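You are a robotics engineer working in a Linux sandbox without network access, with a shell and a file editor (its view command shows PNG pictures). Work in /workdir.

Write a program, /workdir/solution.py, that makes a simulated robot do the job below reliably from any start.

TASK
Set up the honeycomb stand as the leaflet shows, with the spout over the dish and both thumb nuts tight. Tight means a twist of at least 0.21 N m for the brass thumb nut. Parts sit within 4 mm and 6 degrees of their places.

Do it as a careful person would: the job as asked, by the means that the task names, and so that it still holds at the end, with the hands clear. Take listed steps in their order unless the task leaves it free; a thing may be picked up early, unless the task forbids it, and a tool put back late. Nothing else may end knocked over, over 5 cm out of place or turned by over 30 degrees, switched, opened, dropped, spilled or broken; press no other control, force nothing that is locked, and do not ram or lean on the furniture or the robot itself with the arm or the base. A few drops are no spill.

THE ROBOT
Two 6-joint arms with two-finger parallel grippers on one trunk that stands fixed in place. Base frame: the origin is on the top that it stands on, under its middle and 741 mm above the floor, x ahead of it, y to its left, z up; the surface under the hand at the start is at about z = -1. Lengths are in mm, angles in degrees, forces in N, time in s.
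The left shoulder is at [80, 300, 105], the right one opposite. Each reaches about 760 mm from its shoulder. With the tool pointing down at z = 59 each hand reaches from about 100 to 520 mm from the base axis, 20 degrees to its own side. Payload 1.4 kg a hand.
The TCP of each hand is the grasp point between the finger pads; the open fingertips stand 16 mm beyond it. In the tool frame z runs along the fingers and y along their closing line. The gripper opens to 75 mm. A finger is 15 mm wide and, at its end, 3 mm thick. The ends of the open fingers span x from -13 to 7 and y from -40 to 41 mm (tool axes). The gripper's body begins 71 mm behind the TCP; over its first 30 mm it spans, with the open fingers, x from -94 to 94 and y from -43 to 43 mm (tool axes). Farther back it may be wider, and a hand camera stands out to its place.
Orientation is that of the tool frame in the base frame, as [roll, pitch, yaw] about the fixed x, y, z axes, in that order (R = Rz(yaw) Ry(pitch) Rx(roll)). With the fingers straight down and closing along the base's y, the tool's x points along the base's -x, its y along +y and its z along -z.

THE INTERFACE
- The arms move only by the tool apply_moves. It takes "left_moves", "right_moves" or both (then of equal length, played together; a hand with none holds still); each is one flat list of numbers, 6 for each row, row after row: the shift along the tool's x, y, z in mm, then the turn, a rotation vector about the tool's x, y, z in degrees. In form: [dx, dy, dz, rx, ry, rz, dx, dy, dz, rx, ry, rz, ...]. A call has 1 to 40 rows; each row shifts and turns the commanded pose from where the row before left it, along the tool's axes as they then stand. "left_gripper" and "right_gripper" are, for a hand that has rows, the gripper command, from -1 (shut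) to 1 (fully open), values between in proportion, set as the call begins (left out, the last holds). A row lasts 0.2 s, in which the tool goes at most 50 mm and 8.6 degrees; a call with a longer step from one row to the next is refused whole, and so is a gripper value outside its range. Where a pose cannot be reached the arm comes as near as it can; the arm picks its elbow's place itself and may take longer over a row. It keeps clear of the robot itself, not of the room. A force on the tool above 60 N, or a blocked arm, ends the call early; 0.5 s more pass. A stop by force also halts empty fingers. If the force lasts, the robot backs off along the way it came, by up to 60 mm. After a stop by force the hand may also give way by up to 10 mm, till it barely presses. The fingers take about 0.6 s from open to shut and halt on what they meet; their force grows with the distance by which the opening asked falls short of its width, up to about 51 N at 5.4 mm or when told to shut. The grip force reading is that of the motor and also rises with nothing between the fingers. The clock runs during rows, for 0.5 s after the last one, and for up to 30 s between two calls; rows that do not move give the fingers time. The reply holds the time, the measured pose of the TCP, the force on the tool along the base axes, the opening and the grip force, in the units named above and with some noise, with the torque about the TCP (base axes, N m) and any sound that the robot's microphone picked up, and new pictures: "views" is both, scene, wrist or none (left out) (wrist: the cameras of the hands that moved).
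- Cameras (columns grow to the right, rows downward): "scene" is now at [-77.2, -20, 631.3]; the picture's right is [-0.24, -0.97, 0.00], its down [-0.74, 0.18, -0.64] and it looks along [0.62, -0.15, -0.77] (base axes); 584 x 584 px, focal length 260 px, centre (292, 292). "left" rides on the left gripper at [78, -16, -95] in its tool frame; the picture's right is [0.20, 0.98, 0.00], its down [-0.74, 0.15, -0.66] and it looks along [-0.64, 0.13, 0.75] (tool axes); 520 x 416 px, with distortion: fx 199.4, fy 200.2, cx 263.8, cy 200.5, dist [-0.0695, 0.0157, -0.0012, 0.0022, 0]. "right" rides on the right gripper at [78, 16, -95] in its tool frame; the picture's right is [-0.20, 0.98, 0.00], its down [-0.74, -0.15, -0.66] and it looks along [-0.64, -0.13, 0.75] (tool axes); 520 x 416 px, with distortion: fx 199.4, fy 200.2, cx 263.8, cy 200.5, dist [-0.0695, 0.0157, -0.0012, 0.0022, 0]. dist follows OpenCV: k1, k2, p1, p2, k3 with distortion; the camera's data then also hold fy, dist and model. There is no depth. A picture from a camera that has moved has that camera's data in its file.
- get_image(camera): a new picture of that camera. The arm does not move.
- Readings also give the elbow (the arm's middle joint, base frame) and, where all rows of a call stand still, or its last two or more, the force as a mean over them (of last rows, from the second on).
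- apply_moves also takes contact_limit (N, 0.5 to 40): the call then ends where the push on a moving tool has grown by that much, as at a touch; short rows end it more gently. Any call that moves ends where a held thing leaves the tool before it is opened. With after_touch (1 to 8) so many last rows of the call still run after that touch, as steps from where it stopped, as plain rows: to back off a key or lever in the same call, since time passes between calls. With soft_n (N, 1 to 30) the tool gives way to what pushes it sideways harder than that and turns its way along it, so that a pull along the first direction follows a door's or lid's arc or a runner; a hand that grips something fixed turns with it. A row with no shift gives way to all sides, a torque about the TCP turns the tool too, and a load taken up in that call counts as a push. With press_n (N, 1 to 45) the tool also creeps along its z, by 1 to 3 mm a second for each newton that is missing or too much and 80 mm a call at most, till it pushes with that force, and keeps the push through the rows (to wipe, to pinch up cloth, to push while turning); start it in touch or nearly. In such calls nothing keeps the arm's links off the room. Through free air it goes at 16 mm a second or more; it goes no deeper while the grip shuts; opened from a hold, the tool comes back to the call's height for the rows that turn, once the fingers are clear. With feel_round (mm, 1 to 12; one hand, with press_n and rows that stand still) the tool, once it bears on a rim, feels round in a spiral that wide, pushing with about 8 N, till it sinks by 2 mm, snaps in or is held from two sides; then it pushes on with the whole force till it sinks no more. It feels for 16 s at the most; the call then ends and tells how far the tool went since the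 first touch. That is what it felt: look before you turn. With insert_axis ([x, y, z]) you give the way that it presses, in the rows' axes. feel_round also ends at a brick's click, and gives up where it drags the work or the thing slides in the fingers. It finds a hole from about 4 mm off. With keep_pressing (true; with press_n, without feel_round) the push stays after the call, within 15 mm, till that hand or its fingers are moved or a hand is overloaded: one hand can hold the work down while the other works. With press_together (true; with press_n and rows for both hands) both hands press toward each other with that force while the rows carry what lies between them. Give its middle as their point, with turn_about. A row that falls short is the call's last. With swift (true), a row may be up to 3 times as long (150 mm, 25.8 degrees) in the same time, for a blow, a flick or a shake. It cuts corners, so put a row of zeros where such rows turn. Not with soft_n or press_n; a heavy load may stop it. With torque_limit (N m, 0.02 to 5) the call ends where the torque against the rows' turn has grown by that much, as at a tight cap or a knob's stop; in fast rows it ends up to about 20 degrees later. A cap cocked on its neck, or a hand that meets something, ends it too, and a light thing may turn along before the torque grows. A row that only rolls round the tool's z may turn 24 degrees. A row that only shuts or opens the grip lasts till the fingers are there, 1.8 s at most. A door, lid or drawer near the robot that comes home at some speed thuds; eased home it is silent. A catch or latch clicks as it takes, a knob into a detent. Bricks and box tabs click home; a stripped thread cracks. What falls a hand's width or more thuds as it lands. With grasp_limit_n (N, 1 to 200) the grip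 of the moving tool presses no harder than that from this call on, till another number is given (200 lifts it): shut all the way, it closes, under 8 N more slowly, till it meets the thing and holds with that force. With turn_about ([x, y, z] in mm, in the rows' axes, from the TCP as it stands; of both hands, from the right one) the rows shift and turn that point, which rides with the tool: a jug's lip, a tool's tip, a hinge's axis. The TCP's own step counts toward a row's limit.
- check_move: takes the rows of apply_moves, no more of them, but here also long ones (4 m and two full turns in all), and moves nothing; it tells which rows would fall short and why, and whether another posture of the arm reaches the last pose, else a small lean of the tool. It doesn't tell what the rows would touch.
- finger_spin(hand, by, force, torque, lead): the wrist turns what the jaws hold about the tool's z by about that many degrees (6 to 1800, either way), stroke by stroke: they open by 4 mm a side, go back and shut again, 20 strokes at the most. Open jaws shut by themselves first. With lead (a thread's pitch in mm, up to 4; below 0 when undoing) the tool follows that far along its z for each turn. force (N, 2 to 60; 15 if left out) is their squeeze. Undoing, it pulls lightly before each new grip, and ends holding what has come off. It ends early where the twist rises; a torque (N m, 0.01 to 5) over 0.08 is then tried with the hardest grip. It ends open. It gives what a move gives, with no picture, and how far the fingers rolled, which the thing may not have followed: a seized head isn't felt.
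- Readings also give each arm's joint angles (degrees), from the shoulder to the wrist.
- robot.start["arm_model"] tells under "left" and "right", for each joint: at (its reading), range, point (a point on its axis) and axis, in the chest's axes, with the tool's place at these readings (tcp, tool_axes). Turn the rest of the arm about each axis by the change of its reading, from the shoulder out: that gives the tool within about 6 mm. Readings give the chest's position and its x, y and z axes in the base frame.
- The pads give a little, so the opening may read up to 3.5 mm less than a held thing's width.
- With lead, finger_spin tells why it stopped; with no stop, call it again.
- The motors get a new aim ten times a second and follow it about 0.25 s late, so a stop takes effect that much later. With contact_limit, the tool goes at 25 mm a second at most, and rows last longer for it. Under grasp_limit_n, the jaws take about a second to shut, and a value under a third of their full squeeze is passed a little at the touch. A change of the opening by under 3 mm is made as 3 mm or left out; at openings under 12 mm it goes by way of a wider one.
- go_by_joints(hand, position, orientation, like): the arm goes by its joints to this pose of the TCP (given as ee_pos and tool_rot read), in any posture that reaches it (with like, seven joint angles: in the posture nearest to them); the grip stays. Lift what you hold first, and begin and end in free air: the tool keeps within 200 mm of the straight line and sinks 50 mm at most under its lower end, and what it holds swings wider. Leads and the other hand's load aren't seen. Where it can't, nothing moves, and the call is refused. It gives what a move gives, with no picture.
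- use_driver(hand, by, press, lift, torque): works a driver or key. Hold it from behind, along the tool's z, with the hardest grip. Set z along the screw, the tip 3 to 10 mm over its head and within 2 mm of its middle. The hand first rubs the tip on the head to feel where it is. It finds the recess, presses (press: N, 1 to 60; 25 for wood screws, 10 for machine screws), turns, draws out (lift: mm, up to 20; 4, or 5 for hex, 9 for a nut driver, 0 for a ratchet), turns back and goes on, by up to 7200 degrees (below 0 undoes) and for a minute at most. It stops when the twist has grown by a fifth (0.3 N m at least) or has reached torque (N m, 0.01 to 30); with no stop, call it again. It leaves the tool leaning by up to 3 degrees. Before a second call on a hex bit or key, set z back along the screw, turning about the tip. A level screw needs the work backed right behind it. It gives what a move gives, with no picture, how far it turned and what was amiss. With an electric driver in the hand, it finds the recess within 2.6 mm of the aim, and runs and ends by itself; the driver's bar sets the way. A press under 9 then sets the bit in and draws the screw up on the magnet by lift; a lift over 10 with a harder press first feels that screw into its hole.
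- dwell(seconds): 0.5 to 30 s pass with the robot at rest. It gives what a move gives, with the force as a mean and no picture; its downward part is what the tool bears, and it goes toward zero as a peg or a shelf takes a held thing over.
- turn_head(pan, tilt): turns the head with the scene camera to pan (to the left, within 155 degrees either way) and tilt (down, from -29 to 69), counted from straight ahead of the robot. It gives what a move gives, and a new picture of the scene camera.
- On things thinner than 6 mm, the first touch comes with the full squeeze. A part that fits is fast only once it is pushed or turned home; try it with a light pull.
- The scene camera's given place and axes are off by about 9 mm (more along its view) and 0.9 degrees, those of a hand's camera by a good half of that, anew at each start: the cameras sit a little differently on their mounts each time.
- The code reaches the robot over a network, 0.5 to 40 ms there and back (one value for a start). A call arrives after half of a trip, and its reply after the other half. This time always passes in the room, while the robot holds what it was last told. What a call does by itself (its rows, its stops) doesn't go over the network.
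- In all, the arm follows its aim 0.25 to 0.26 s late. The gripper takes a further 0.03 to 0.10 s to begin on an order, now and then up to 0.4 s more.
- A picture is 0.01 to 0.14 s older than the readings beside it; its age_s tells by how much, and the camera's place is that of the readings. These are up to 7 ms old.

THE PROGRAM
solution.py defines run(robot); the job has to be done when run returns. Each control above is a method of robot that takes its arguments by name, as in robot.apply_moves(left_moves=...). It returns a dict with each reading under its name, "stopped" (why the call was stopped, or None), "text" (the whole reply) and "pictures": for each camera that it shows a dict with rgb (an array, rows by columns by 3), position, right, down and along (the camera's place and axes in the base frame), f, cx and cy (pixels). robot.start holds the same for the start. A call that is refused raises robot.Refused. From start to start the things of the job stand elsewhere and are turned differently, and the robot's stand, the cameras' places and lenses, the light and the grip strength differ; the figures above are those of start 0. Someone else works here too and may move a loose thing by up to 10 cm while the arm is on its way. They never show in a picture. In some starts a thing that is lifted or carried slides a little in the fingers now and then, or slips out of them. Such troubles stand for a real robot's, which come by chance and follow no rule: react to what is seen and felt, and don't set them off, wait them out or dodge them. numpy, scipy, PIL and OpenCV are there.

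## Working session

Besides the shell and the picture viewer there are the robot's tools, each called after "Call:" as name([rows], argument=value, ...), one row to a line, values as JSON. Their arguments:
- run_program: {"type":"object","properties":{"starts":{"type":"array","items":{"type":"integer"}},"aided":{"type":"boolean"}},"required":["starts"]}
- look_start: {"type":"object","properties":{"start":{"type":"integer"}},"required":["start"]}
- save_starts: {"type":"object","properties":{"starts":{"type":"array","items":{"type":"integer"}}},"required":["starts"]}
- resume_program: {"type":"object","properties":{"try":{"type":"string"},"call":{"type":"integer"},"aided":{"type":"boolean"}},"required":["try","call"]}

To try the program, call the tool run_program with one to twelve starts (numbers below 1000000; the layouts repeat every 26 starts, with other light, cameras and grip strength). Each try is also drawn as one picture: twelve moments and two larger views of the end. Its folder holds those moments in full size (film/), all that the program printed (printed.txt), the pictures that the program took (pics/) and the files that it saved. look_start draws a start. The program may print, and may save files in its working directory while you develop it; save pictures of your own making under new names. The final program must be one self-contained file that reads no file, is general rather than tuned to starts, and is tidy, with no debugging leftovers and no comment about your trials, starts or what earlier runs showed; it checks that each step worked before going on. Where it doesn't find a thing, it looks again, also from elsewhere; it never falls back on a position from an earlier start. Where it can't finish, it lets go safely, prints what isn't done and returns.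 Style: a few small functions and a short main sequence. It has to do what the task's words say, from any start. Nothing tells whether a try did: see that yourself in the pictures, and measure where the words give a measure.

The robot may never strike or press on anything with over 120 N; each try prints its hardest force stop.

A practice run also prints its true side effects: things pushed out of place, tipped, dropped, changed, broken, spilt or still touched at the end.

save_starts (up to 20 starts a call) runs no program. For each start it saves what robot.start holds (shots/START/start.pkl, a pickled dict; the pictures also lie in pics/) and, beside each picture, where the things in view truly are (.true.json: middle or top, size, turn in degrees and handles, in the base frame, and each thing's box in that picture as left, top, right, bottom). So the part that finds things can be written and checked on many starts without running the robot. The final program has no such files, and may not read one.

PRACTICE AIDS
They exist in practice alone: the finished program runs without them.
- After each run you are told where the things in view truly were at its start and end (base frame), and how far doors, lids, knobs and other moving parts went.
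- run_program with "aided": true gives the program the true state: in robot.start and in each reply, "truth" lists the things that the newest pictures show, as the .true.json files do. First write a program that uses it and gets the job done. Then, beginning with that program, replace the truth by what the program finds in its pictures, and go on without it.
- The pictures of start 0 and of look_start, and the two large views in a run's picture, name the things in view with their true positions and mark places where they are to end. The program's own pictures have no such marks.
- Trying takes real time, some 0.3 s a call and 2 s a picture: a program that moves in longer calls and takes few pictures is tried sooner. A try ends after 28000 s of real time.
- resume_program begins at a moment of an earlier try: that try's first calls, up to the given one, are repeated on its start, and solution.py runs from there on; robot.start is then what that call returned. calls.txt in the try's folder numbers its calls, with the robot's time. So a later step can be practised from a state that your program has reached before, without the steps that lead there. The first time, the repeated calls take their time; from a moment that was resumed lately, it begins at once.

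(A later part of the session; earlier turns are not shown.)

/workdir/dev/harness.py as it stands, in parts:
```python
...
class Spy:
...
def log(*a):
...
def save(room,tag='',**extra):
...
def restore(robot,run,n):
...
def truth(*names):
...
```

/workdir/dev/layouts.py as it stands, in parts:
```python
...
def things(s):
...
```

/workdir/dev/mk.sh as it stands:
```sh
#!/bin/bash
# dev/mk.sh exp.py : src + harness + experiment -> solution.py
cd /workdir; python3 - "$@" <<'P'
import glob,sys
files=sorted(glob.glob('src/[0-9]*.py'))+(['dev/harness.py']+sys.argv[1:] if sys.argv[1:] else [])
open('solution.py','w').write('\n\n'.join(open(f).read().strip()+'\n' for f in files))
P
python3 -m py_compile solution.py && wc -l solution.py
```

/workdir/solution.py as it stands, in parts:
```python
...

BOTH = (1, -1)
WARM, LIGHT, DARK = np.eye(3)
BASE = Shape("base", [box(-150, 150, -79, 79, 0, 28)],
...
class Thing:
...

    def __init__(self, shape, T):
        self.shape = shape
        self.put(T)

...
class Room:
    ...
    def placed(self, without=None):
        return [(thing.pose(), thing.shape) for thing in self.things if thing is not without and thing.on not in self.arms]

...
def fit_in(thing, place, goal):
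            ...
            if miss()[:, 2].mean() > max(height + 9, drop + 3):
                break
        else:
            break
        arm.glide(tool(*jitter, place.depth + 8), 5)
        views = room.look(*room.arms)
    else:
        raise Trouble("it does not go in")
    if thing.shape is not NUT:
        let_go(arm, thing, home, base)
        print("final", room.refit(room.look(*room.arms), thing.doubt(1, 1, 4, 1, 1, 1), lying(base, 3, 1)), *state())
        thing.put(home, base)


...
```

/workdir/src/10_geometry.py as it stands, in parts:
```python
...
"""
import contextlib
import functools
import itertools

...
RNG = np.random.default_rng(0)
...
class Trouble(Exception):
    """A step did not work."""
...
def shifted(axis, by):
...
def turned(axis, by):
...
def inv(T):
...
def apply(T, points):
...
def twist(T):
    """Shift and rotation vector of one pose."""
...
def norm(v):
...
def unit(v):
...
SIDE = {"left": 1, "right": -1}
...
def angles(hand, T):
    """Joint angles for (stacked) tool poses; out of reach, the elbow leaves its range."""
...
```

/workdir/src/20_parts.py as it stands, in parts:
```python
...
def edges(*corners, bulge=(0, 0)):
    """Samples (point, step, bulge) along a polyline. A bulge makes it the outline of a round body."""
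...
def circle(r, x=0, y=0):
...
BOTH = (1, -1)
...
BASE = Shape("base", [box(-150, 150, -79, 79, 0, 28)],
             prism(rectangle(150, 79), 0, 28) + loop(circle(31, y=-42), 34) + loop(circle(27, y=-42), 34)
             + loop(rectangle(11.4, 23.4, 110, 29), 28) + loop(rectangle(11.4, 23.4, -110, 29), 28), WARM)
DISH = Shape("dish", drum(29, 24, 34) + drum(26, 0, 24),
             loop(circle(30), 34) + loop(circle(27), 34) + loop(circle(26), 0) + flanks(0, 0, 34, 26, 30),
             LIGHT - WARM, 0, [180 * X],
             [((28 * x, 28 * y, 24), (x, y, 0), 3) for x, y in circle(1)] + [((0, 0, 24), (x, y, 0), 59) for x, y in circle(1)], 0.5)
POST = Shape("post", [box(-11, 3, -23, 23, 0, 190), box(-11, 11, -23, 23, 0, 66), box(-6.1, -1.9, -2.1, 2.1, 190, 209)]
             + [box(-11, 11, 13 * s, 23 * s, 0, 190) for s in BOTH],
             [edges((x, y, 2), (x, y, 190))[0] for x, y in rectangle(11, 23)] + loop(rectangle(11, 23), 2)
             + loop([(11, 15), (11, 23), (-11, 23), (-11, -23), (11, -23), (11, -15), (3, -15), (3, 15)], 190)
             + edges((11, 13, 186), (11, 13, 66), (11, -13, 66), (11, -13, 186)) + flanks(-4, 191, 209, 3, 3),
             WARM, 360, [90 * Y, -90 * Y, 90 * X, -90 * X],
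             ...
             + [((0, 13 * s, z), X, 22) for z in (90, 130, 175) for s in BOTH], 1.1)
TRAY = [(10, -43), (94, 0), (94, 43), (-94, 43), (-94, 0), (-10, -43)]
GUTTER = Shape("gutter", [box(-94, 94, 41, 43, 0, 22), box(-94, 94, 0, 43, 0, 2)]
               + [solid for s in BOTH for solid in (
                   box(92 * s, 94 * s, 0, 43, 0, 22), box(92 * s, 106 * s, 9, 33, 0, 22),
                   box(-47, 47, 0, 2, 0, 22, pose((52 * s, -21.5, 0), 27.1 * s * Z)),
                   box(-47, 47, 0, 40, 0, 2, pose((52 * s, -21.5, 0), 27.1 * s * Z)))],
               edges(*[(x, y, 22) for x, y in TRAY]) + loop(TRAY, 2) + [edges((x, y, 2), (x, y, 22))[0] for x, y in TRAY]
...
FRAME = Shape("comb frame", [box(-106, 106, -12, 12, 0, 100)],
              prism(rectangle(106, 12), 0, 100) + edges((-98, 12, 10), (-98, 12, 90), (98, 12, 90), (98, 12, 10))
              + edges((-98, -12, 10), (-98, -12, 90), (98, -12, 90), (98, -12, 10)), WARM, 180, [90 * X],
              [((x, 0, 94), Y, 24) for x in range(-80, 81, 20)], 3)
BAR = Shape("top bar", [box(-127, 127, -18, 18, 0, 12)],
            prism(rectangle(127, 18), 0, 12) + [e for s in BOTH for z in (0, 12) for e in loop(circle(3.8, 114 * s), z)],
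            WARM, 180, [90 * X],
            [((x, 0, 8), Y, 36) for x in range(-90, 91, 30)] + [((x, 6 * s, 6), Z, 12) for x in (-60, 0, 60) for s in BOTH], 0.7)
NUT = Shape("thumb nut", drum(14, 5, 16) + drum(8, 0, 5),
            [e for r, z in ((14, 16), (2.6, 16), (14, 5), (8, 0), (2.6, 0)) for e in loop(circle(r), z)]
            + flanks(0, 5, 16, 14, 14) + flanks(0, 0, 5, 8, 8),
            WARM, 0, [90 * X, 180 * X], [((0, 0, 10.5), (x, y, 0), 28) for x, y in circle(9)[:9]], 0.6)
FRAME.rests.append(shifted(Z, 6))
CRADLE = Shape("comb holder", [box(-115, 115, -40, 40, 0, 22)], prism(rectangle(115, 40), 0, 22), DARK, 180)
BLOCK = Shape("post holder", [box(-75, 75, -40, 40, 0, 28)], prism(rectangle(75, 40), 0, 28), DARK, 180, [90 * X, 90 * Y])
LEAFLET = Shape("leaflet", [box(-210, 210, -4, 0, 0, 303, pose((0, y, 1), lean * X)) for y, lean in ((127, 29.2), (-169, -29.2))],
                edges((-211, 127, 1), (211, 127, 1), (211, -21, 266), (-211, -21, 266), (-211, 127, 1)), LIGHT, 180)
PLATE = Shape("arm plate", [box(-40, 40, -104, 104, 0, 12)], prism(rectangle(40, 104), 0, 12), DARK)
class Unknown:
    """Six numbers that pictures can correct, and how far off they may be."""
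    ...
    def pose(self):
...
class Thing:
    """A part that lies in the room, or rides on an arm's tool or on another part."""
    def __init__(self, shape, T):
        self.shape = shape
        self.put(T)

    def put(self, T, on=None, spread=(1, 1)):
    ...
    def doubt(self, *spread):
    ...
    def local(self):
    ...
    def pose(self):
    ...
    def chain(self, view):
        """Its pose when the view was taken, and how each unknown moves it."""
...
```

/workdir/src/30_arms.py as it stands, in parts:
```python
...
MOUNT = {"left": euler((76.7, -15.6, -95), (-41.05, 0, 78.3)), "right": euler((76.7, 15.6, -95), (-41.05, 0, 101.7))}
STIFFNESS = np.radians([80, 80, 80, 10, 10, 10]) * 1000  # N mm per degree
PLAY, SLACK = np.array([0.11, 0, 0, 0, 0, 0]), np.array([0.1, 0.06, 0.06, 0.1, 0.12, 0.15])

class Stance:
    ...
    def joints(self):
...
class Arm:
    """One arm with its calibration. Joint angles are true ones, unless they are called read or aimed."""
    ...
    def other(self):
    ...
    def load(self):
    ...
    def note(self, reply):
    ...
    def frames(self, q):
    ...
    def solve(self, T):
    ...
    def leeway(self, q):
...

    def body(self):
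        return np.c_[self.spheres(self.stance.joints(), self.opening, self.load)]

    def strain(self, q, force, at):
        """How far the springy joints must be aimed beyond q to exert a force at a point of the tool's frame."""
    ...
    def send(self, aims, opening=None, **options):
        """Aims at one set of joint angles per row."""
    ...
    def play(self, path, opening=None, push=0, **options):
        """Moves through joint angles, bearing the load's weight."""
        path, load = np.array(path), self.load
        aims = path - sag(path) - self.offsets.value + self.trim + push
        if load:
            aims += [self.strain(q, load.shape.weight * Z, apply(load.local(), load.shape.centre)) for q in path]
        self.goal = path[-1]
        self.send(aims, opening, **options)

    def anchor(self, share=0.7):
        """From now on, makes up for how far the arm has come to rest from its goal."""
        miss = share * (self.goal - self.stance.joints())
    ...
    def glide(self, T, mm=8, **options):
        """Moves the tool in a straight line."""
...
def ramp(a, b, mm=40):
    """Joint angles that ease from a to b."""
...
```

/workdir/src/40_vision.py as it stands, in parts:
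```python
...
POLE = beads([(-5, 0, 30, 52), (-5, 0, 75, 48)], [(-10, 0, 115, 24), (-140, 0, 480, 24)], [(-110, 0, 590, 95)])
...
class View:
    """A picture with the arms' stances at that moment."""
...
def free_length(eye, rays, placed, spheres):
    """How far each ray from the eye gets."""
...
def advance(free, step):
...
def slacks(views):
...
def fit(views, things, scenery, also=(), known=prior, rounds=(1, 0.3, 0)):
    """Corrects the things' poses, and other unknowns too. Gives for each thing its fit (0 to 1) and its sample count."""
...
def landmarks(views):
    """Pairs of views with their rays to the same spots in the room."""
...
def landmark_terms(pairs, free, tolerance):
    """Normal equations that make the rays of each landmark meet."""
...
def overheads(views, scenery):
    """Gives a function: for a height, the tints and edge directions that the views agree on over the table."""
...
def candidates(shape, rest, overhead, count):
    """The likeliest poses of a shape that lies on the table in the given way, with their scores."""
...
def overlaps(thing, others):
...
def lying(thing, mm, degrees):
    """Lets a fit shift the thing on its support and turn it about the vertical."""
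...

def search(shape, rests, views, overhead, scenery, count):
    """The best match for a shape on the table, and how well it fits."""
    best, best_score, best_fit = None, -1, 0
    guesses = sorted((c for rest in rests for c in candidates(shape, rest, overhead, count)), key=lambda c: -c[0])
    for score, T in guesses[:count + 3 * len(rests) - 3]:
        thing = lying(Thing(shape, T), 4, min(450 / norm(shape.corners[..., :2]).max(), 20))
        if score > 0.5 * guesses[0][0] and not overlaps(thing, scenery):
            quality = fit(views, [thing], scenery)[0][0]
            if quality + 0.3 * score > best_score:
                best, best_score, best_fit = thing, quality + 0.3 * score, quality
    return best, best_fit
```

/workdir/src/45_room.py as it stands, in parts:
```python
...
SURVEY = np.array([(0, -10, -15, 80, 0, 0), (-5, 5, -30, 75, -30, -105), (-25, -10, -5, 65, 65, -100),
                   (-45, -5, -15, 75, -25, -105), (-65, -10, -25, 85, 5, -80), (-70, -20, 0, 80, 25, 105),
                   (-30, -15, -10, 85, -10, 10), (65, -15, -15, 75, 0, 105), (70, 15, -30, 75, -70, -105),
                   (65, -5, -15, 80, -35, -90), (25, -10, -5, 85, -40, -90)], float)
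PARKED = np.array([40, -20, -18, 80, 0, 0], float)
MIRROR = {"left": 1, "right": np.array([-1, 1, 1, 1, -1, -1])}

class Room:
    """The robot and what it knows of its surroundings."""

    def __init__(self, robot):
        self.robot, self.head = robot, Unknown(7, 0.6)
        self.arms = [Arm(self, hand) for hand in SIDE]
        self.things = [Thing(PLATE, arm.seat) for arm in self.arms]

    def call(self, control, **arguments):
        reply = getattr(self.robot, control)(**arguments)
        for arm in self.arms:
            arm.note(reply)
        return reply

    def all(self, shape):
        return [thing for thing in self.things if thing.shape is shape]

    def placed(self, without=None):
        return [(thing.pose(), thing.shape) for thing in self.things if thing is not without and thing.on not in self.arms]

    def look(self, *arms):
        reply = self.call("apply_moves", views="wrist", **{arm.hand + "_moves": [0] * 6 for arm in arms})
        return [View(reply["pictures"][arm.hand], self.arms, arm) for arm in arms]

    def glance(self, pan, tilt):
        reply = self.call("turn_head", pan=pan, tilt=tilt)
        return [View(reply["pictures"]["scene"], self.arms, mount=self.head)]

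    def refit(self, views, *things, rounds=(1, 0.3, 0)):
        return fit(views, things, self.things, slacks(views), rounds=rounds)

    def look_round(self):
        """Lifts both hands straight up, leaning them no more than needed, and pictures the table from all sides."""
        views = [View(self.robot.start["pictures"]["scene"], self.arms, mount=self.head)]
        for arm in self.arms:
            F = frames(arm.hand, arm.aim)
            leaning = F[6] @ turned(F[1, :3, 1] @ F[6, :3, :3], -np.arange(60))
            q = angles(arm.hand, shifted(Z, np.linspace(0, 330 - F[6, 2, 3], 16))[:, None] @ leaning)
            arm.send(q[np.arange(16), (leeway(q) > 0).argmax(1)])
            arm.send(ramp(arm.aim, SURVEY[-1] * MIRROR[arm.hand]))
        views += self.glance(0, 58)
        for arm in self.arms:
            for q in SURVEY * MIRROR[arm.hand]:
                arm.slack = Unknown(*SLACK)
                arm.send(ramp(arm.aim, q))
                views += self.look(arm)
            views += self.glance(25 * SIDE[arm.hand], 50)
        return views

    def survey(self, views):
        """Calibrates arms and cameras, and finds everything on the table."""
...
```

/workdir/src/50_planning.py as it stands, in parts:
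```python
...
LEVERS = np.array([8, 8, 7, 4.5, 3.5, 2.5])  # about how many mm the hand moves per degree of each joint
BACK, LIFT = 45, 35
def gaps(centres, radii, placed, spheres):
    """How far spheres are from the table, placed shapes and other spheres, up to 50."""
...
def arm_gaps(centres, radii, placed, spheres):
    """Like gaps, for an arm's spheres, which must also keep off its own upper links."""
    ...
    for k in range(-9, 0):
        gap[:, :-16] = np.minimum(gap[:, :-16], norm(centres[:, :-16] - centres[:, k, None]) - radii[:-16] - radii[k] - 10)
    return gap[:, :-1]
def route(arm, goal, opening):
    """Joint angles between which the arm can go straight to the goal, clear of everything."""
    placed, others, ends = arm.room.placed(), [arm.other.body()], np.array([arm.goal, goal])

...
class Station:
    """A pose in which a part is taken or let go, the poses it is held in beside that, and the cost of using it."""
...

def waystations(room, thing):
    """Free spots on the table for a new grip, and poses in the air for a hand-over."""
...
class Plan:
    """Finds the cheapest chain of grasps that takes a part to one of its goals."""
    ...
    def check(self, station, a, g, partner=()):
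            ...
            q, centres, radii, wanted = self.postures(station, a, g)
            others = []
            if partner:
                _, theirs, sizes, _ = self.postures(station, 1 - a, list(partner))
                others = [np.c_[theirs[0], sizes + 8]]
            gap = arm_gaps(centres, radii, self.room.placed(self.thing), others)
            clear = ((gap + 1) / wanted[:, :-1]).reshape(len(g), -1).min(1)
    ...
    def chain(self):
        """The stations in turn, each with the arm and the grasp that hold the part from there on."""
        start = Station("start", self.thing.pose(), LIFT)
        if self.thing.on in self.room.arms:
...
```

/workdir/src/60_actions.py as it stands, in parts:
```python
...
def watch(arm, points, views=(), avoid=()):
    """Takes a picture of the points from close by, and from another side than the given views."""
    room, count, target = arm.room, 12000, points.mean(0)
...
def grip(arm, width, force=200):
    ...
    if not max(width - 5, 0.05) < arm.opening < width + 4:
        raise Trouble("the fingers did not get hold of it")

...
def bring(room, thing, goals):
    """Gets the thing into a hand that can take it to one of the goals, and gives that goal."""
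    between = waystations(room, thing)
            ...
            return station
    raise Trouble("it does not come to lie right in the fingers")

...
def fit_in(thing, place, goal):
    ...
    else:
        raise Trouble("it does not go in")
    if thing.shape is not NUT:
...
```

```bash
cd /workdir && python3 - <<'E'
import re
def sub(p,a,b,n=1):
    s=open(p).read(); assert s.count(a)>=1,(p,a); open(p,'w').write(s.replace(a,b) if n==0 else s.replace(a,b,n))
def cut(p,a,b,new):
    s=open(p).read(); i=s.index(a); j=s.index(b,i) if b else len(s); open(p,'w').write(s[:i]+new+s[j:])
open('dev/ed.py','w').write('''def sub(p,a,b,n=1):
    p=path(p); s=open(p).read(); assert s.count(a)>=1,(p,a); open(p,'w').write(s.replace(a,b) if n==0 else s.replace(a,b,n))
def cut(p,a,b,new):
    p=path(p); s=open(p).read(); i=s.index(a); j=s.index(b,i) if b else len(s); open(p,'w').write(s[:i]+new+s[j:])
def path(p):
    import glob
    return glob.glob(f'/workdir/src/{p}_*.py')[0] if isinstance(p,int) else p
''')
exec(open('dev/ed.py').read())
sub(10,"import contextlib\n","import contextlib\nimport copy\n")
sub(20,"FRAME.rests.append(shifted(Z, 6))\n","")
sub(20,"TRAY = [","POST_TOP = copy.copy(POST)\nPOST_TOP.edges = POST.edges[(POST.edges[:, 2] > 189) & (np.abs(POST.edges[:, 1]) < 16)]\nTRAY = [")
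sub(20,"        self.shape = shape\n        self.put(T)","        self.shape, self.missing = shape, False\n        self.put(T)")
sub(30,'''        return np.c_[self.spheres(self.stance.joints(), self.opening, self.load)]''','''        """The spheres that the other arm must keep out of, with a wide berth round the links."""
        centres, radii = self.spheres(self.stance.joints() if q is None else q, opening or self.opening, load)
        return np.c_[centres, radii + 8 + 14 * (radii > 35)]''')
sub(30,"def body(self):","def body(self, q=None, opening=None, load=None):")
sub(30,'''        self.send(aims, opening, **options)
''','''        self.send(aims, opening, **options)
        if load and self.opening < EMPTY:
            raise Trouble("it slipped out of the fingers")
''')
sub(30,"PLAY, SLACK =","EMPTY = 0.8  # a narrower grip holds nothing\nPLAY, SLACK =")
cut(40,"def search(",None,'''def search(thing, views, scenery):
    """Puts a thing where it matches the views best, but not where it is known to be missing. Gives its fit."""
    shape, overhead = thing.shape, overheads(views, scenery)
    usual = shifted(Z, 6 * (shape is FRAME))
    guesses = [(score, 1.15, T) for score, T in candidates(shape, usual, overhead, 16 if shape is POST else 6)]
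    guesses += [(score, 1, T) for rest in shape.rests[1:] for score, T in candidates(shape, rest, overhead, 4)]
    matches = []
    for score, odds, T in guesses + [(max(g[0] for g in guesses), 1.3, thing.pose())] * (not thing.missing):
        trial = lying(Thing(shape, T), 4, min(900 / norm(np.ptp(apply(T, shape.points), axis=0)[:2]), 20))
        if not (overlaps(trial, scenery) or thing.missing and np.abs(trial.middle() - thing.middle()).max() < 8):
            quality = fit(views, [trial], scenery)[0][0]
            matches.append((quality * odds * (score + 0.5), quality, trial.pose()))
    if not matches:
        raise Trouble(f"the {shape.name} is not to be seen")
    _, quality, T = max(matches, key=lambda match: match[0])
    if shape is POST:
        T = max(T @ turned(Z, (0, 180)), key=lambda way: fit(views, [lying(Thing(POST_TOP, way), 0.5, 1)], scenery, rounds=[0])[0][0])
    thing.put(T)
    thing.missing = False
    return quality
''')
sub(45,"(-30, -15, -10, 85, -10, 10)","(-30, -15, -13, 85, -10, 10)")
cut(45,"class Room:",None,'''class Room:
    """The robot and what it knows of its surroundings."""

    def __init__(self, robot):
        self.robot, self.head, self.clarity = robot, Unknown(7, 0.6), 0
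        self.arms = [Arm(self, hand) for hand in SIDE]
        self.things = [Thing(PLATE, arm.seat) for arm in self.arms]

    def call(self, control, **arguments):
        try:
            reply = getattr(self.robot, control)(**arguments)
        except self.robot.Refused as refusal:
            raise Trouble(str(refusal)) from None
        for arm in self.arms:
            arm.note(reply)
        return reply

    def all(self, *shapes):
        return [thing for thing in self.things if thing.shape in shapes]

    def stand(self):
        """The base and the parts that are on it."""
        return self.all(BASE) + [thing for thing in self.things if isinstance(thing.on, Thing)]

    def placed(self, without=None):
        return [(thing.pose(), thing.shape) for thing in self.things
                if thing is not without and thing.on not in self.arms and not thing.missing]

    def look(self, *arms):
        reply = self.call("apply_moves", views="wrist", **{arm.hand + "_moves": [0] * 6 for arm in arms})
        return [View(reply["pictures"][arm.hand], self.arms, arm) for arm in arms]

    def glance(self, pan, tilt):
        reply = self.call("turn_head", pan=pan, tilt=tilt)
        return [View(reply["pictures"]["scene"], self.arms, mount=self.head)]

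    def refit(self, views, *things, rounds=(1, 0.3, 0)):
        """Corrects the things' poses and the arms' readings. Gives how well the first thing fits; 1 is usual."""
        fits, counts = fit(views, things, self.things, slacks(views), rounds=rounds)
        return fits[0] / self.clarity if counts[0] > 15 else 1

    def confirm(self, views, thing, *others):
        """Like refit, but tries farther off too, and insists that the thing is there."""
        free = [t.error for t in (thing, *others)] + slacks(views)
        before, tries = [u.value.copy() for u in free], []
        for scale, odds in ((1, 1.25), (3, 1)):
            for unknown, value in zip(free, before):
                unknown.value = value.copy()
            thing.error.spread *= scale
            quality = self.refit(views, thing, *others)
            thing.error.spread /= scale
            tries.append((quality * odds, quality, [u.value for u in free]))
        _, quality, values = max(tries, key=lambda t: t[0])
        for unknown, value in zip(free, values if quality > 0.5 else before):
            unknown.value = value
        if quality <= 0.5:
            thing.missing = thing.on not in self.arms
            raise Trouble(f"the {thing.shape.name} is not where it was")
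        if values is tries[1][2]:
            thing.doubt(*thing.error.spread)

    def rise(self):
        """Lifts both hands straight up from where they start, leaning them no more than needed."""
        for arm in self.arms:
            F = frames(arm.hand, arm.aim)
            leaning = F[6] @ turned(F[1, :3, 1] @ F[6, :3, :3], -np.arange(60))
            q = angles(arm.hand, shifted(Z, np.linspace(0, 330 - F[6, 2, 3], 16))[:, None] @ leaning)
            arm.play(q[np.arange(16), (leeway(q) > 0).argmax(1)])
            arm.play(ramp(arm.goal, SURVEY[-1] * MIRROR[arm.hand]))

    def look_round(self):
        """Pictures the table from all sides, with the hands high above all that stands on it."""
        views = self.glance(0, 58)
        for arm in self.arms:
            for q in [] if arm.load else SURVEY * MIRROR[arm.hand]:
                arm.slack = Unknown(*SLACK)
                arm.play(ramp(arm.goal, q), 75)
                views += self.look(arm)
            views += self.glance(25 * SIDE[arm.hand], 50)
        return views

    def survey(self, views, groups, unknowns=()):
        """Looks for each group of things in turn, and calibrates the unknowns on all that is found."""
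        pairs, free, fits = landmarks(views), [*unknowns, *slacks(views)], []
        for tolerance in (20, 12, 8, 5, 3, 2, 1.4, 1, 1, 0.8):
            advance(free, np.linalg.solve(*landmark_terms(pairs, free, tolerance)))
        known = [thing for thing in self.things if thing not in sum(groups, [])]
        for group in groups:
            for thing in group:
                fits.append(search(thing, views, [t for t in known if not (t.on and thing.shape is BASE)]))
                known.append(thing)
                if thing.shape is FRAME and not self.all(CRADLE):
                    known.append(Thing(CRADLE, shifted(Z, -6) @ thing.pose()))
            loose = [lying(t, 5, 3 if t.shape is POST else 1) for t in known if not t.on and t.shape not in (PLATE, LEAFLET)]
            fit(views, loose, known, free, lambda more: landmark_terms(pairs, more, 0.8), (0.16, 0.16, 0, 0))
        self.things, self.clarity = known, self.clarity or np.median(fits)
        for arm in self.arms:
            arm.goal = arm.stance.joints()

    def explore(self):
        """Calibrates arms and cameras, and finds everything on the table."""
        self.rise()
        groups = [[Thing(shape, shifted(Z, -1000)) for shape in group] for group in (LARGE, SMALL)]
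        self.survey(self.look_round(), groups, [u for arm in self.arms for u in (arm.foot, arm.offsets, arm.mount)] + [self.head])

    def explore_again(self):
        """Finds all loose parts anew."""
        self.survey(self.look_round(), [[t for t in self.all(BASE, FRAME, *SMALL) if t.missing or not t.on]])
''')
sub(45,"\n\nclass Room:","LARGE, SMALL = (LEAFLET, BASE, FRAME), (BLOCK, POST, POST, BAR, GUTTER, DISH, NUT, NUT)\n\n\nclass Room:")
sub(50,"- radii[:-16] - radii[k] - 10)","- radii[:-16] - radii[k] - 14)")
sub(50,"[arm.other.body()], np.array","[arm.other.body(load=arm.other.load)], np.array")
cut(50,"            others = []\n","            gap = arm_gaps",'''            other = self.room.arms[1 - a]
            others = [other.body(PARKED * MIRROR[other.hand], 75)]
            others += [other.body(other.solve(station.T @ self.G[h]), min(self.widths[h] + 24, 75)) for h in partner]
''')
sub(50,'Station("start", self.thing.pose(), LIFT)','Station("start", self.thing.pose(), headroom(self.room, self.thing))')
sub(50,"def waystations(",'''def headroom(room, thing):
    """How far a thing has to be lifted to come free."""
    heights = np.arange(LIFT, 170, 15)
    points = apply(shifted(Z, heights) @ thing.pose(), thing.shape.points)
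    return heights[(gaps(points, np.zeros(points.shape[1]), room.placed(thing), POLE).min(1) > 12).argmax()]


def waystations(''')
E
rm src/60_actions.py
cat > src/60_handling.py <<'E'
# ---------------------------------------------------------------- handling

def travel(arm, goal, opening=None):
    """Moves the arm through free air, and sets the fingers on the way."""
    ways = [route(arm, goal, max(opening or 0, arm.opening)) for _ in range(3 if arm.load else 1)]
    way = min(ways, key=lambda w: norm(np.diff(w, axis=0) * LEVERS).sum())
    path = np.vstack([ramp(a, b, 28 if arm.load else 40) for a, b in zip(way, way[1:])])
    path += np.outer(np.linspace(1, 0, len(path)), arm.trim)
    arm.trim, arm.slack = np.zeros(6), Unknown(*2.5 * SLACK)
    if opening:
        arm.play(path[:len(path) // 2 + 1])
        path = path[len(path) // 2:]
    arm.play(path, opening)


def park(arm):
    if not np.allclose(arm.goal, PARKED * MIRROR[arm.hand]):
        travel(arm, PARKED * MIRROR[arm.hand])


def watch(arm, points, views=(), avoid=()):
    """Takes a picture of the points from close by, and from another side than the given views."""
    room, count, target = arm.room, 12000, points.mean(0)
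    away = unit(RNG.normal((0, 0, 0.6), (1, 1, 0.6), (count, 3)))
    far = RNG.uniform(110, 520, count) + 0.6 * norm(points - target).max()
    ahead = unit(RNG.uniform(-0.4, 0.4, (count, 3)) - away)
    right = unit(np.cross(ahead, RNG.normal(size=(count, 3))))
    C = pose(target + far[:, None] * away)
    C[:, :3, :3] = np.stack([right, np.cross(ahead, right), ahead], -1)
    q = arm.solve(C @ inv(MOUNT[arm.hand]))
    merit = (arm.leeway(q) > 4) * np.clip(0.4 + 2 * away[:, 2], 0, 1) / (far + 0.04 * norm((q - arm.goal) * LEVERS))
    for view in views:
        merit *= 0.15 + norm(np.cross(away, unit(view.chain()[0][:3, 3] - target)))
    best = np.argsort(-merit)[:np.count_nonzero(merit)]
    if len(best):
        others = [arm.other.body(load=arm.other.load), *avoid]
        best = best[arm_gaps(*arm.spheres(q[best], arm.opening), room.placed(), others).min(1) > 28][:50]
    if not len(best):
        return []
    solids, spheres = [(t.pose(), t.shape) for t in room.things], np.c_[arm.other.spheres(arm.other.goal, arm.other.opening)]
    for k in best:
        sight = points - C[k, :3, 3]
        reach = free_length(C[k, :3, 3], unit(sight), solids, np.vstack([spheres, np.c_[arm.spheres(q[k], arm.opening)]]))
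        merit[k] *= np.mean((reach > norm(sight) - 1) & (unit(sight) @ ahead[k] > 0.7))
    travel(arm, q[best[merit[best].argmax()]])
    return room.look(arm)


def grip(arm, width, force=200):
    arm.send([arm.aim], 0, grasp_limit_n=force)
    if arm.opening > width + 0.5:
        arm.send([arm.aim] * 2)
    if not max(width - 6, EMPTY) < arm.opening < width + 4:
        raise Trouble("the fingers did not get hold of it")


def release(arm, by=14):
    """Takes the strain out of the arm where it stands, and opens the fingers."""
    arm.send(np.linspace(arm.aim, arm.read, 3)[1:])
    arm.goal, arm.trim = arm.stance.joints(), -arm.slack.value
    arm.send([arm.aim], arm.opening + by)
    if arm.load:
        arm.load.put(arm.load.pose())


def back_off(arm):
    path = arm.solve(arm.pose() @ shifted(Z, np.linspace(0, -BACK * 2 / 3, 6)))
    arm.play(path[np.minimum.accumulate(arm.leeway(path)) > min(arm.leeway(path[0]), 0) - 3])


def in_hand(thing):
    """Lets a fit slide and swivel the thing between the pads."""
    return thing.doubt(4, 0.7, 4, 1, 4, 1.5)


def take(arm, thing, G, width):
    """Takes a thing from where it lies or from the other hand."""
    room, giver = arm.room, thing.on
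    travel(arm, arm.solve(thing.pose() @ G @ shifted(Z, -BACK)), min(width + 24, 75))
    room.confirm(room.look(*room.arms) if giver else room.look(arm), in_hand(thing) if giver else lying(thing, 3, 3))
    for back in (22, 8, 0):
        arm.anchor()
        arm.glide(thing.pose() @ G @ shifted(Z, -back))
    grip(arm, width)
    if giver:
        release(giver)
        thing.put(inv(G), arm)
        back_off(giver)
    else:
        height = headroom(room, thing)
        thing.put(inv(G), arm)
        arm.glide(shifted(Z, height) @ arm.pose(), 6)
    room.confirm(room.look(arm), in_hand(thing))


def put_down(thing, T):
    arm, room = thing.on, thing.on.room
    travel(arm, arm.solve(shifted(Z, LIFT) @ T @ inv(thing.local())))
    room.confirm(room.look(arm), in_hand(thing))
    for height in (15, 5, -4):
        arm.anchor()
        arm.glide(shifted(Z, height) @ T @ inv(thing.local()), 4)
    release(arm)
    thing.put(T)
    back_off(arm)
    room.confirm(room.look(arm), lying(thing, 4, 4))


def plan(room, thing, goals, between):
    """A chain of grasps to one of the goals; tries more places for a change of grip where there is none."""
    for _ in range(2):
        with contextlib.suppress(Trouble):
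            return Plan(room, thing, goals, between).chain()
        between += waystations(room, thing) + waystations(room, thing)
    return Plan(room, thing, goals, between).chain()


def bring(room, thing, goals):
    """Gets the thing into a hand that can take it to one of the goals, and gives that goal."""
    between = waystations(room, thing)
    for _ in range(8):
        (_, arm, G, width), (station, taker, H, breadth), *_ = plan(room, thing, goals, between)
        park(arm.other)
        if thing.on is not arm:
            take(arm, thing, G, width)
        elif station in goals:
            return station
        elif station.kind == "table":
            put_down(thing, station.T)
        else:
            travel(arm, arm.solve(station.T @ G))
            take(taker, thing, H, breadth)
    raise Trouble("it does not come to lie right in the fingers")


def withdraw(room):
    """After a mishap: lets go of what is not carried, puts down what is, and parks the arms."""
    for arm in sorted(room.arms, key=lambda a: a.load is not None):
        thing = arm.load
        with contextlib.suppress(Trouble):
            if thing and arm.opening > EMPTY:
                spots = [station for station in waystations(room, thing) if station.kind == "table"]
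                put_down(thing, bring(room, thing, spots[:30]).T)
        with contextlib.suppress(Trouble):
            if arm.load and arm.opening < EMPTY:
                thing.put(shifted(Z, -1000))
            if not arm.load and arm_gaps(*arm.spheres(arm.goal[None], 75), room.placed(), []).min() < 15:
                release(arm)
                back_off(arm)
        for _ in range(3):
            with contextlib.suppress(Trouble):
                park(arm)
E
cat > src/70_assembly.py <<'E'
# ---------------------------------------------------------------- assembling

HOVER = 12
CATCH, THREAD = 30, 2160  # a nut's turn till it has caught, and till it is down on the bar; the pitch is 1 mm
TWIST = 0.4  # N m, enough above the 0.21 asked to make up for the noise of the reading


class Place:
    """Where a part belongs on another, how far it slides down to get there, and the spots that have to mate."""

    def __init__(self, shape, on, T, depth, marks, drops=(0,)):
        self.shape, self.on, self.T, self.depth, self.marks, self.drops = shape, on, T, depth, apply(T, marks), drops
        self.thing, self.ways = None, turned(Z, np.arange(0, 360, shape.period or 15))
        if shape is BAR:
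            self.ways = np.vstack([self.ways, self.ways @ pose(2 * shape.centre, 180 * X)])

    def middle(self):
        return apply(self.on.pose() @ self.T, self.shape.centre)

    def goals(self):
        """For each way the part can go in: its station, its final pose, and how far it has to slide by itself."""
        return {Station("goal", self.on.pose() @ self.T @ shifted(Z, drop) @ way, self.depth + HOVER - drop, drop / 3,
                        -CATCH * (self.shape is NUT)): (self.T @ way, drop) for way in self.ways for drop in self.drops}


def around(r, z, *spots):
    return [(x + r * c, y + r * s, z) for x, y in spots or [(0, 0)] for c, s in circle(1)]


def leaflet(room):
    """The places of the parts, in the leaflet's order."""
    base, drops = room.all(BASE)[0], (0, 10, 20, 35, 50)
    return [Place(DISH, base, pose((0, -42, 27.5)), 7, around(32, 8)),
            *[Place(POST, base, pose((110 * s, 29, 9), (90 + 90 * s) * Z), 19, around(26, 22)) for s in BOTH],
            Place(GUTTER, base, pose((0, 8, 75)), 138, around(8, 128, (104, 21), (-104, 21)), drops),
            Place(FRAME, base, pose((0, 29, 97)), 116, around(8, 106, (104, 0), (-104, 0)), drops),
            Place(BAR, base, pose((0, 29, 199)), 19, around(5, 18, (114, 0), (-114, 0)), (0, 5, 12)),
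            *[Place(NUT, post, pose((-4, 0, 208)), 1, around(5, 1) + around(16, 24)) for post in room.all(POST)]]


class Fitting:
    """A held part over its place, watched by both hands."""

    def __init__(self, room, place):
        goals = place.goals()
        self.home, self.drop = goals[bring(room, place.thing, list(goals))]
        self.room, self.place, self.thing, self.arm, self.aside = room, place, place.thing, place.thing.on, (0, 0)

    def tool(self, height, turn=0):
        return self.place.on.pose() @ pose((*self.aside, height)) @ self.home @ turned(Z, turn) @ inv(self.thing.local())

    def miss(self):
        """How far the mating spots of the part are from where they end."""
        spots = self.place.marks - self.place.depth * Z
        return apply(inv(self.place.on.pose()) @ self.thing.pose() @ inv(self.home), spots) - spots

    def height(self):
        return self.miss()[:, 2].mean()

    def measure(self, anew):
        """Finds how the part lies in the fingers and where the stand is; anew, the other hand picks new viewpoints."""
        room, arm, place = self.room, self.arm, self.place
        views = room.look(arm) if anew else room.look(*room.arms)
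        avoid = [arm.body(arm.solve(self.tool(height, turn)), 75, self.thing)
                 for height in np.arange(0, place.depth, 35) for turn in {0, -CATCH * (place.shape is NUT)}]
        for _ in range(2 * anew):
            views += watch(arm.other, apply(place.on.pose(), place.marks), views, avoid)
        base, *parts = room.stand()
        room.confirm(views, lying(base, 3, 1), *parts)
        room.confirm(views, in_hand(self.thing), base, *parts)

    def settle(self, height):
        for _ in range(6):
            self.arm.anchor()
            self.arm.glide(self.tool(height), 3)
            if norm((self.miss() - (*self.aside, height)) * (1, 1, 0.25)).max() < 0.9:
                break

    def slide_in(self, attempt):
        """Lowers the part till it is held up. Tells whether that is far enough in."""
        depth = self.place.depth
        self.settle(depth + 4)
        for height in np.linspace(depth - 13, self.drop - 6, int((depth - self.drop + 12) / 22) + 1):
            self.arm.glide(self.tool(height), 4)
            if self.height() > height + 9:
                break
        return self.height() < min(self.drop + min(depth / 2, 12 + 8 * attempt), depth - 3.5)

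    def catch_thread(self):
        """Presses the nut on the stud and turns it. Tells whether it then withstands a light pull."""
        arm = self.arm
        self.settle(3.5)
        for turn in (0, -CATCH):
            arm.glide(self.tool(-1, turn), 2, push=arm.strain(arm.goal, -2.5 * Z, self.thing.local()[:3, 3]))
        low = self.height()
        arm.glide(self.tool(10, -CATCH), 2)
        return self.height() < low + 4

    def join(self):
        """Tries to get the part in, each time a little farther from where the hole is seen, and lets go of it."""
        arm, place = self.arm, self.place
        travel(arm, arm.solve(self.tool(place.depth + HOVER)))
        for attempt in range(10):
            self.measure(attempt % 4 == 0)
            self.aside = apply(turned(Z, 137.5 * attempt), X * attempt ** 0.5)[:2]
            if self.catch_thread() if place.shape is NUT else self.slide_in(attempt):
                release(arm)
                self.thing.put(self.home, place.on, (0.3, 0.25) if place.shape is POST else (1, 0.6))
                return back_off(arm)
            arm.glide(self.tool(place.depth + HOVER), 5)
        raise Trouble("it does not go in")


def nut_grip(nut, lean, turns):
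    """Tool poses that pinch a nut with the very fingertips, clear of the bar."""
    return pose(nut.middle() + 3 * Z) @ turned(Z, turns) @ turned(Y, 180 - lean) @ pose((-1.5, 0, -11.5))


def longest_stroke(room, nut):
    """The arm, its lean, and the first and last bearing of the longest turn that it can give the nut."""
    turns, strokes = np.arange(720, 0, -2.5), []
    for arm, lean in itertools.product(room.arms, range(-60, 76, 5)):
        q = arm.solve(shifted(Z, -3) @ nut_grip(nut, lean, turns))
        centres, radii = arm.spheres(q, 46)
        spare = arm_gaps(centres, radii, room.placed(nut), [arm.other.body(PARKED * MIRROR[arm.other.hand])])
        free = (arm.leeway(q) > 2.5) & (spare > 0.06 * norm(centres - nut.middle())[:, :-1]).all(1)
        stretch = turns[max(np.split(np.arange(len(turns)), np.flatnonzero(~free)), key=len)[1:]]
        if len(stretch) > 6:
            half = min(np.ptp(stretch), 125) / 2
            strokes.append((half - abs(lean) / 100, arm, lean, stretch.mean() + half, stretch.mean() - half))
    if not strokes:
        raise Trouble("no hand can turn it")
    return max(strokes, key=lambda stroke: stroke[0])[1:]


def tighten(room, nut):
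    """Screws the nut down stroke by stroke, till it stops a fresh grip at once with the full twist."""
    arm, lean, first, last = longest_stroke(room, nut)

    def arc(a, b, step):
        return arm.solve(nut_grip(nut, lean, np.linspace(a, b, int(abs(b - a) / step) + 2)))

    park(arm.other)
    bearing, stiff = (first + last) / 2, False
    travel(arm, arm.solve(nut_grip(nut, lean, bearing) @ shifted(Z, -20)), 46)
    room.confirm(room.look(arm), nut, *[thing for thing in room.stand() if thing is not nut])
    arm.trim = -arm.slack.value
    arm.glide(nut_grip(nut, lean, bearing), 4)
    for _ in range(int(1.3 * THREAD / (first - last)) + 4):
        arm.play(arc(bearing, first, 7.8))
        left = 360 * (nut.local()[2, 3] - 202)
        gentle = stiff or left < first - last + 400
        grip(arm, 28, 200 if gentle else 20)
        begun, was_stiff, stiff = arm.pose(), stiff, False
        try:
            arm.play(arc(first, last, 3 if gentle else 7.8), torque_limit=TWIST)
        except Trouble as stop:
            if "torque" not in str(stop):
                raise
            stiff = True
        turn = twist(arm.pose() @ inv(begun))[5]
        arm.send([arm.aim], 46)
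        arm.trim, bearing = -arm.slack.value, first + turn
        nut.put(shifted(Z, max(turn, -left) / 360) @ nut.local(), nut.on)
        if stiff and was_stiff and turn > -20:
            return back_off(arm)
    raise Trouble("it does not get tight")


def inspect(room, place):
    """Checks that a part sits in its place, from more sides if it does not seem to."""
    thing, views = place.thing, room.look(*room.arms)
    home, spread = thing.local(), thing.error.spread
    for arm in (None, *room.arms):
        if arm:
            views += watch(arm, apply(thing.pose(), thing.shape.points), views[2:])
        quality = room.refit(views, thing.doubt(2, 2, 4, 2, 2, 2), *[t for t in room.stand() if t is not thing])
        seen, shift = thing.pose(), thing.middle() - apply(place.on.pose() @ home, thing.shape.centre)
        tilt = norm(thing.error.value[3:5 + bool(thing.shape.period)])
        thing.put(home, place.on, spread)
        if quality > 0.5 and norm(shift) < 4.5 and tilt < 6:
            return
    thing.put(seen)
    raise Trouble("it does not sit right")


def install(room, place):
    """Gets a part to sit in its place, starting afresh after each mishap."""
    for attempt in range(5):
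        try:
            if attempt:
                room.explore_again()
            if not place.thing or place.thing.on is not place.on:
                free = [thing for thing in room.all(place.shape) if thing not in room.stand()]
                place.thing = min(free, key=lambda thing: (not thing.on, norm(thing.middle() - place.middle())))
                Fitting(room, place).join()
            if place.shape is NUT:
                tighten(room, place.thing)
            return inspect(room, place)
        except Trouble as trouble:
            print(f"{place.shape.name}: {trouble}")
            withdraw(room)
    raise Trouble("too many mishaps")


def run(robot):
    room, left = Room(robot), None
    try:
        room.explore()
        left = leaflet(room)
        while left:
            install(room, left[0])
            left.pop(0)
    except Trouble as trouble:
        print(f"Not done ({trouble}):", ", ".join(place.shape.name for place in left) if left else "all of it")
    withdraw(room)
E
```

```text
(no output)
```

```bash
cd /workdir && python3 - <<'E'
exec(open('dev/ed.py').read())
sub(20,'''    def __init__(self, shape, T):
        self.shape, self.missing = shape, False''','''    def __init__(self, shape, T=NOWHERE):
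        self.shape, self.missing = shape, False''')
sub(20,"BOTH = (1, -1)\n","BOTH, NOWHERE = (1, -1), shifted(Z, -1000)\n")
cut(40,"def search(",None,'''def search(thing, views, scenery):
    """Puts a thing where it matches the views best, and gives its fit. A spot where it was missed counts less."""
    shape, overhead, was = thing.shape, overheads(views, scenery), thing.middle()
    usual = shifted(Z, 6 * (shape is FRAME))
    guesses = [(1.15 * (score + 0.5), T) for score, T in candidates(shape, usual, overhead, 16 if shape is POST else 6)]
    guesses += [(score + 0.5, T) for rest in shape.rests[1:] for score, T in candidates(shape, rest, overhead, 4)]
    guesses += [(1.1 * max(odds for odds, _ in guesses), thing.pose())] * int(was[2] > 0)
    matches = []
    for odds, T in guesses:
        trial = lying(Thing(shape, T), 4, min(900 / norm(np.ptp(apply(T, shape.points), axis=0)[:2]), 20))
        if not overlaps(trial, [other for other in scenery if other is not thing.on]):
            quality, stayed = fit(views, [trial], scenery)[0][0], norm(trial.middle() - was) < 8
            matches.append((quality * odds / (1 + (thing.missing and stayed)), quality, stayed, trial.pose()))
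    if not matches:
        raise Trouble(f"the {shape.name} is not to be seen")
    _, quality, stayed, T = max(matches, key=lambda match: match[0])
    if shape is POST:
        tops = [lying(Thing(POST_TOP, way), 0.5, 1) for way in T @ turned(Z, (0, 180))]
        T = max(tops, key=lambda top: fit(views, [top], scenery, rounds=[0])[0][0]).pose()
    if not (stayed and thing.on):
        thing.put(T)
    thing.missing = False
    return quality
''')
sub(45,"Thing(shape, shifted(Z, -1000))","Thing(shape)")
sub(60,"thing.put(shifted(Z, -1000))","thing.put(NOWHERE)")
sub(45,"thing.on not in self.arms and not thing.missing]","thing.on not in self.arms]")
sub(45,'''self.things
                if thing is not without''','''self.things if thing is not without''')
sub(70,"(0.3, 0.25) if place.shape is POST else","(0.3, 0.25) if place.shape in (POST, NUT) else")
sub(70,'''        if stiff and was_stiff and turn > -20:
''','''        if stiff and was_stiff and turn > -20:
            nut.put(SEAT, nut.on)
''')
sub(70,"360 * (nut.local()[2, 3] - 202)","360 * (nut.local() - SEAT)[2, 3]")
sub(70,"pose((-4, 0, 208))","SEAT @ shifted(Z, THREAD / 360)")
sub(70,"HOVER = 12\n","HOVER, SEAT = 12, pose((-4, 0, 202))\n")
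sub(70,"    thing.put(seen)\n","    if thing.shape is not NUT:\n        thing.put(seen)\n")
E
cat > tmp/full.py <<'E'
_run=run
def brief(a): return '['+' '.join(f'{v:.1f}' for v in np.ravel(a))+']'
def tru(sh): return ' '.join(f'{brief(t[1])}y{t[3]:.0f}t{t[4]}' for t in truth({'comb frame':'frame'}.get(sh.name,sh.name)) if abs(t[1][0])<150 and abs(t[1][1])<90)
def wrap(owner,name,after):
    old=owner[name] if isinstance(owner,dict) else getattr(owner,name)
    def f(*a,**k):
        r=old(*a,**k); after(r,*a); return r
    owner.__setitem__(name,f) if isinstance(owner,dict) else setattr(owner,name,f)
def instrument():
    G=globals(); G['print']=lambda *a:log('PRINT',*a)
    def dump(r,s,views,*things):
        k=0
        while os.path.exists(f'fit_{SPY.n}_{k}.pkl'): k+=1
        pickle.dump((s,views,things,SPY.truth,r),open(f'fit_{SPY.n}_{k}.pkl','wb'))
    Q=[]; wrap(Room,'refit',lambda r,*a:Q.append(r))
    oc=Room.confirm
    def confirm(s,views,*things):
        T=things[0].local()
        try: oc(s,views,*things)
        finally: dump(0,s,views,*things); log(' conf',things[0].shape.name,len(views),brief(Q[-2:]),brief(apply(things[0].local(),things[0].shape.centre)-apply(T,things[0].shape.centre)),f'{norm(twist(inv(T)@things[0].local())[3:]):.1f}')
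    Room.confirm=confirm
    oi=inspect
    def ins(room,place):
        orf=Room.refit
        def rf(s,views,*things,**k):
            r=orf(s,views,*things,**k); dump(r,s,views,*things); log(' insp',len(views),f'{r:.1f}',brief(things[0].error.value),tru(place.shape)); return r
        Room.refit=rf
        try: oi(room,place)
        finally: Room.refit=orf
    G['inspect']=ins
    wrap(G,'take',lambda r,arm,t,g,w:log(' took',arm.hand,arm.opening,brief(twist(inv(t.local()))[:3])))
    wrap(G,'put_down',lambda r,t,T:log(' put down'))
    wrap(Fitting,'settle',lambda r,s,h:log(' settled',brief(s.miss().mean(0)),tru(s.thing.shape)))
    for n in ('slide_in','catch_thread'): wrap(Fitting,n,lambda r,s,*a:log(' IN' if r else ' notin',brief(s.miss().mean(0)),tru(s.thing.shape),f'drop{s.drop}'*bool(s.drop)))
    wrap(G,'longest_stroke',lambda r,*a:log(' stroke',r[0].hand,r[1],r[2]-r[3]))
    wrap(G,'search',lambda r,t,*a:log(' found',t.shape.name,f'{r:.2f}',brief(t.middle()),f'up{t.pose()[2,2]:.0f}') if SPY.n>70 else 0)
    osv=Room.survey
    def sv(s,views,*a): pickle.dump((s,views,a),open(f'survey_{SPY.n}.pkl','wb')); osv(s,views,*a); log('surveyed',f'{s.clarity:.2f}')
    Room.survey=sv
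    wrap(G,'leaflet',lambda r,room:G.update(LEFT=r))
    oin=install
    def inst(room,place): save(room,place.shape.name,left=LEFT); oin(room,place)
    G['install']=inst
def finish(room):
    seen={}
    if SPY.truth:
        b=room.all(BASE)[0].middle(); room.glance(float(np.degrees(np.arctan2(b[1],b[0]+80))),50)
        log('FINAL',' | '.join(sh.name[-4:]+' '+tru(sh) for sh in (DISH,POST,GUTTER,FRAME,BAR,NUT)))
def run(robot):
    instrument(); rooms=[]
    try:
        if RESUME:
            d=restore(robot,*RESUME); room=d['room']; globals()['LEFT']=left=d['left']; rooms.append(room)
            for _ in range(min(STEPS,len(left))): install(room,left[0]); left.pop(0)
            withdraw(room)
        else:
            wrap(Room,'explore',lambda r,s:rooms.append(s)); _run(Spy(robot))
        finish(rooms[0])
    except Exception: log(traceback.format_exc())
RESUME,STEPS=None,9
E
sed -i "s/            for l in r\['text'\].split('\\\\n'):/            for l in r['text'].split('\\\\n')[bool(r['stopped']):]:/" dev/harness.py; grep -n "for l in" dev/harness.py; dev/mk.sh tmp/full.py; python3 -m pyflakes solution.py 2>/dev/null | head
```

```text
25:            for l in r['text'].split('\n')[bool(r['stopped']):]:
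1588 solution.py
```

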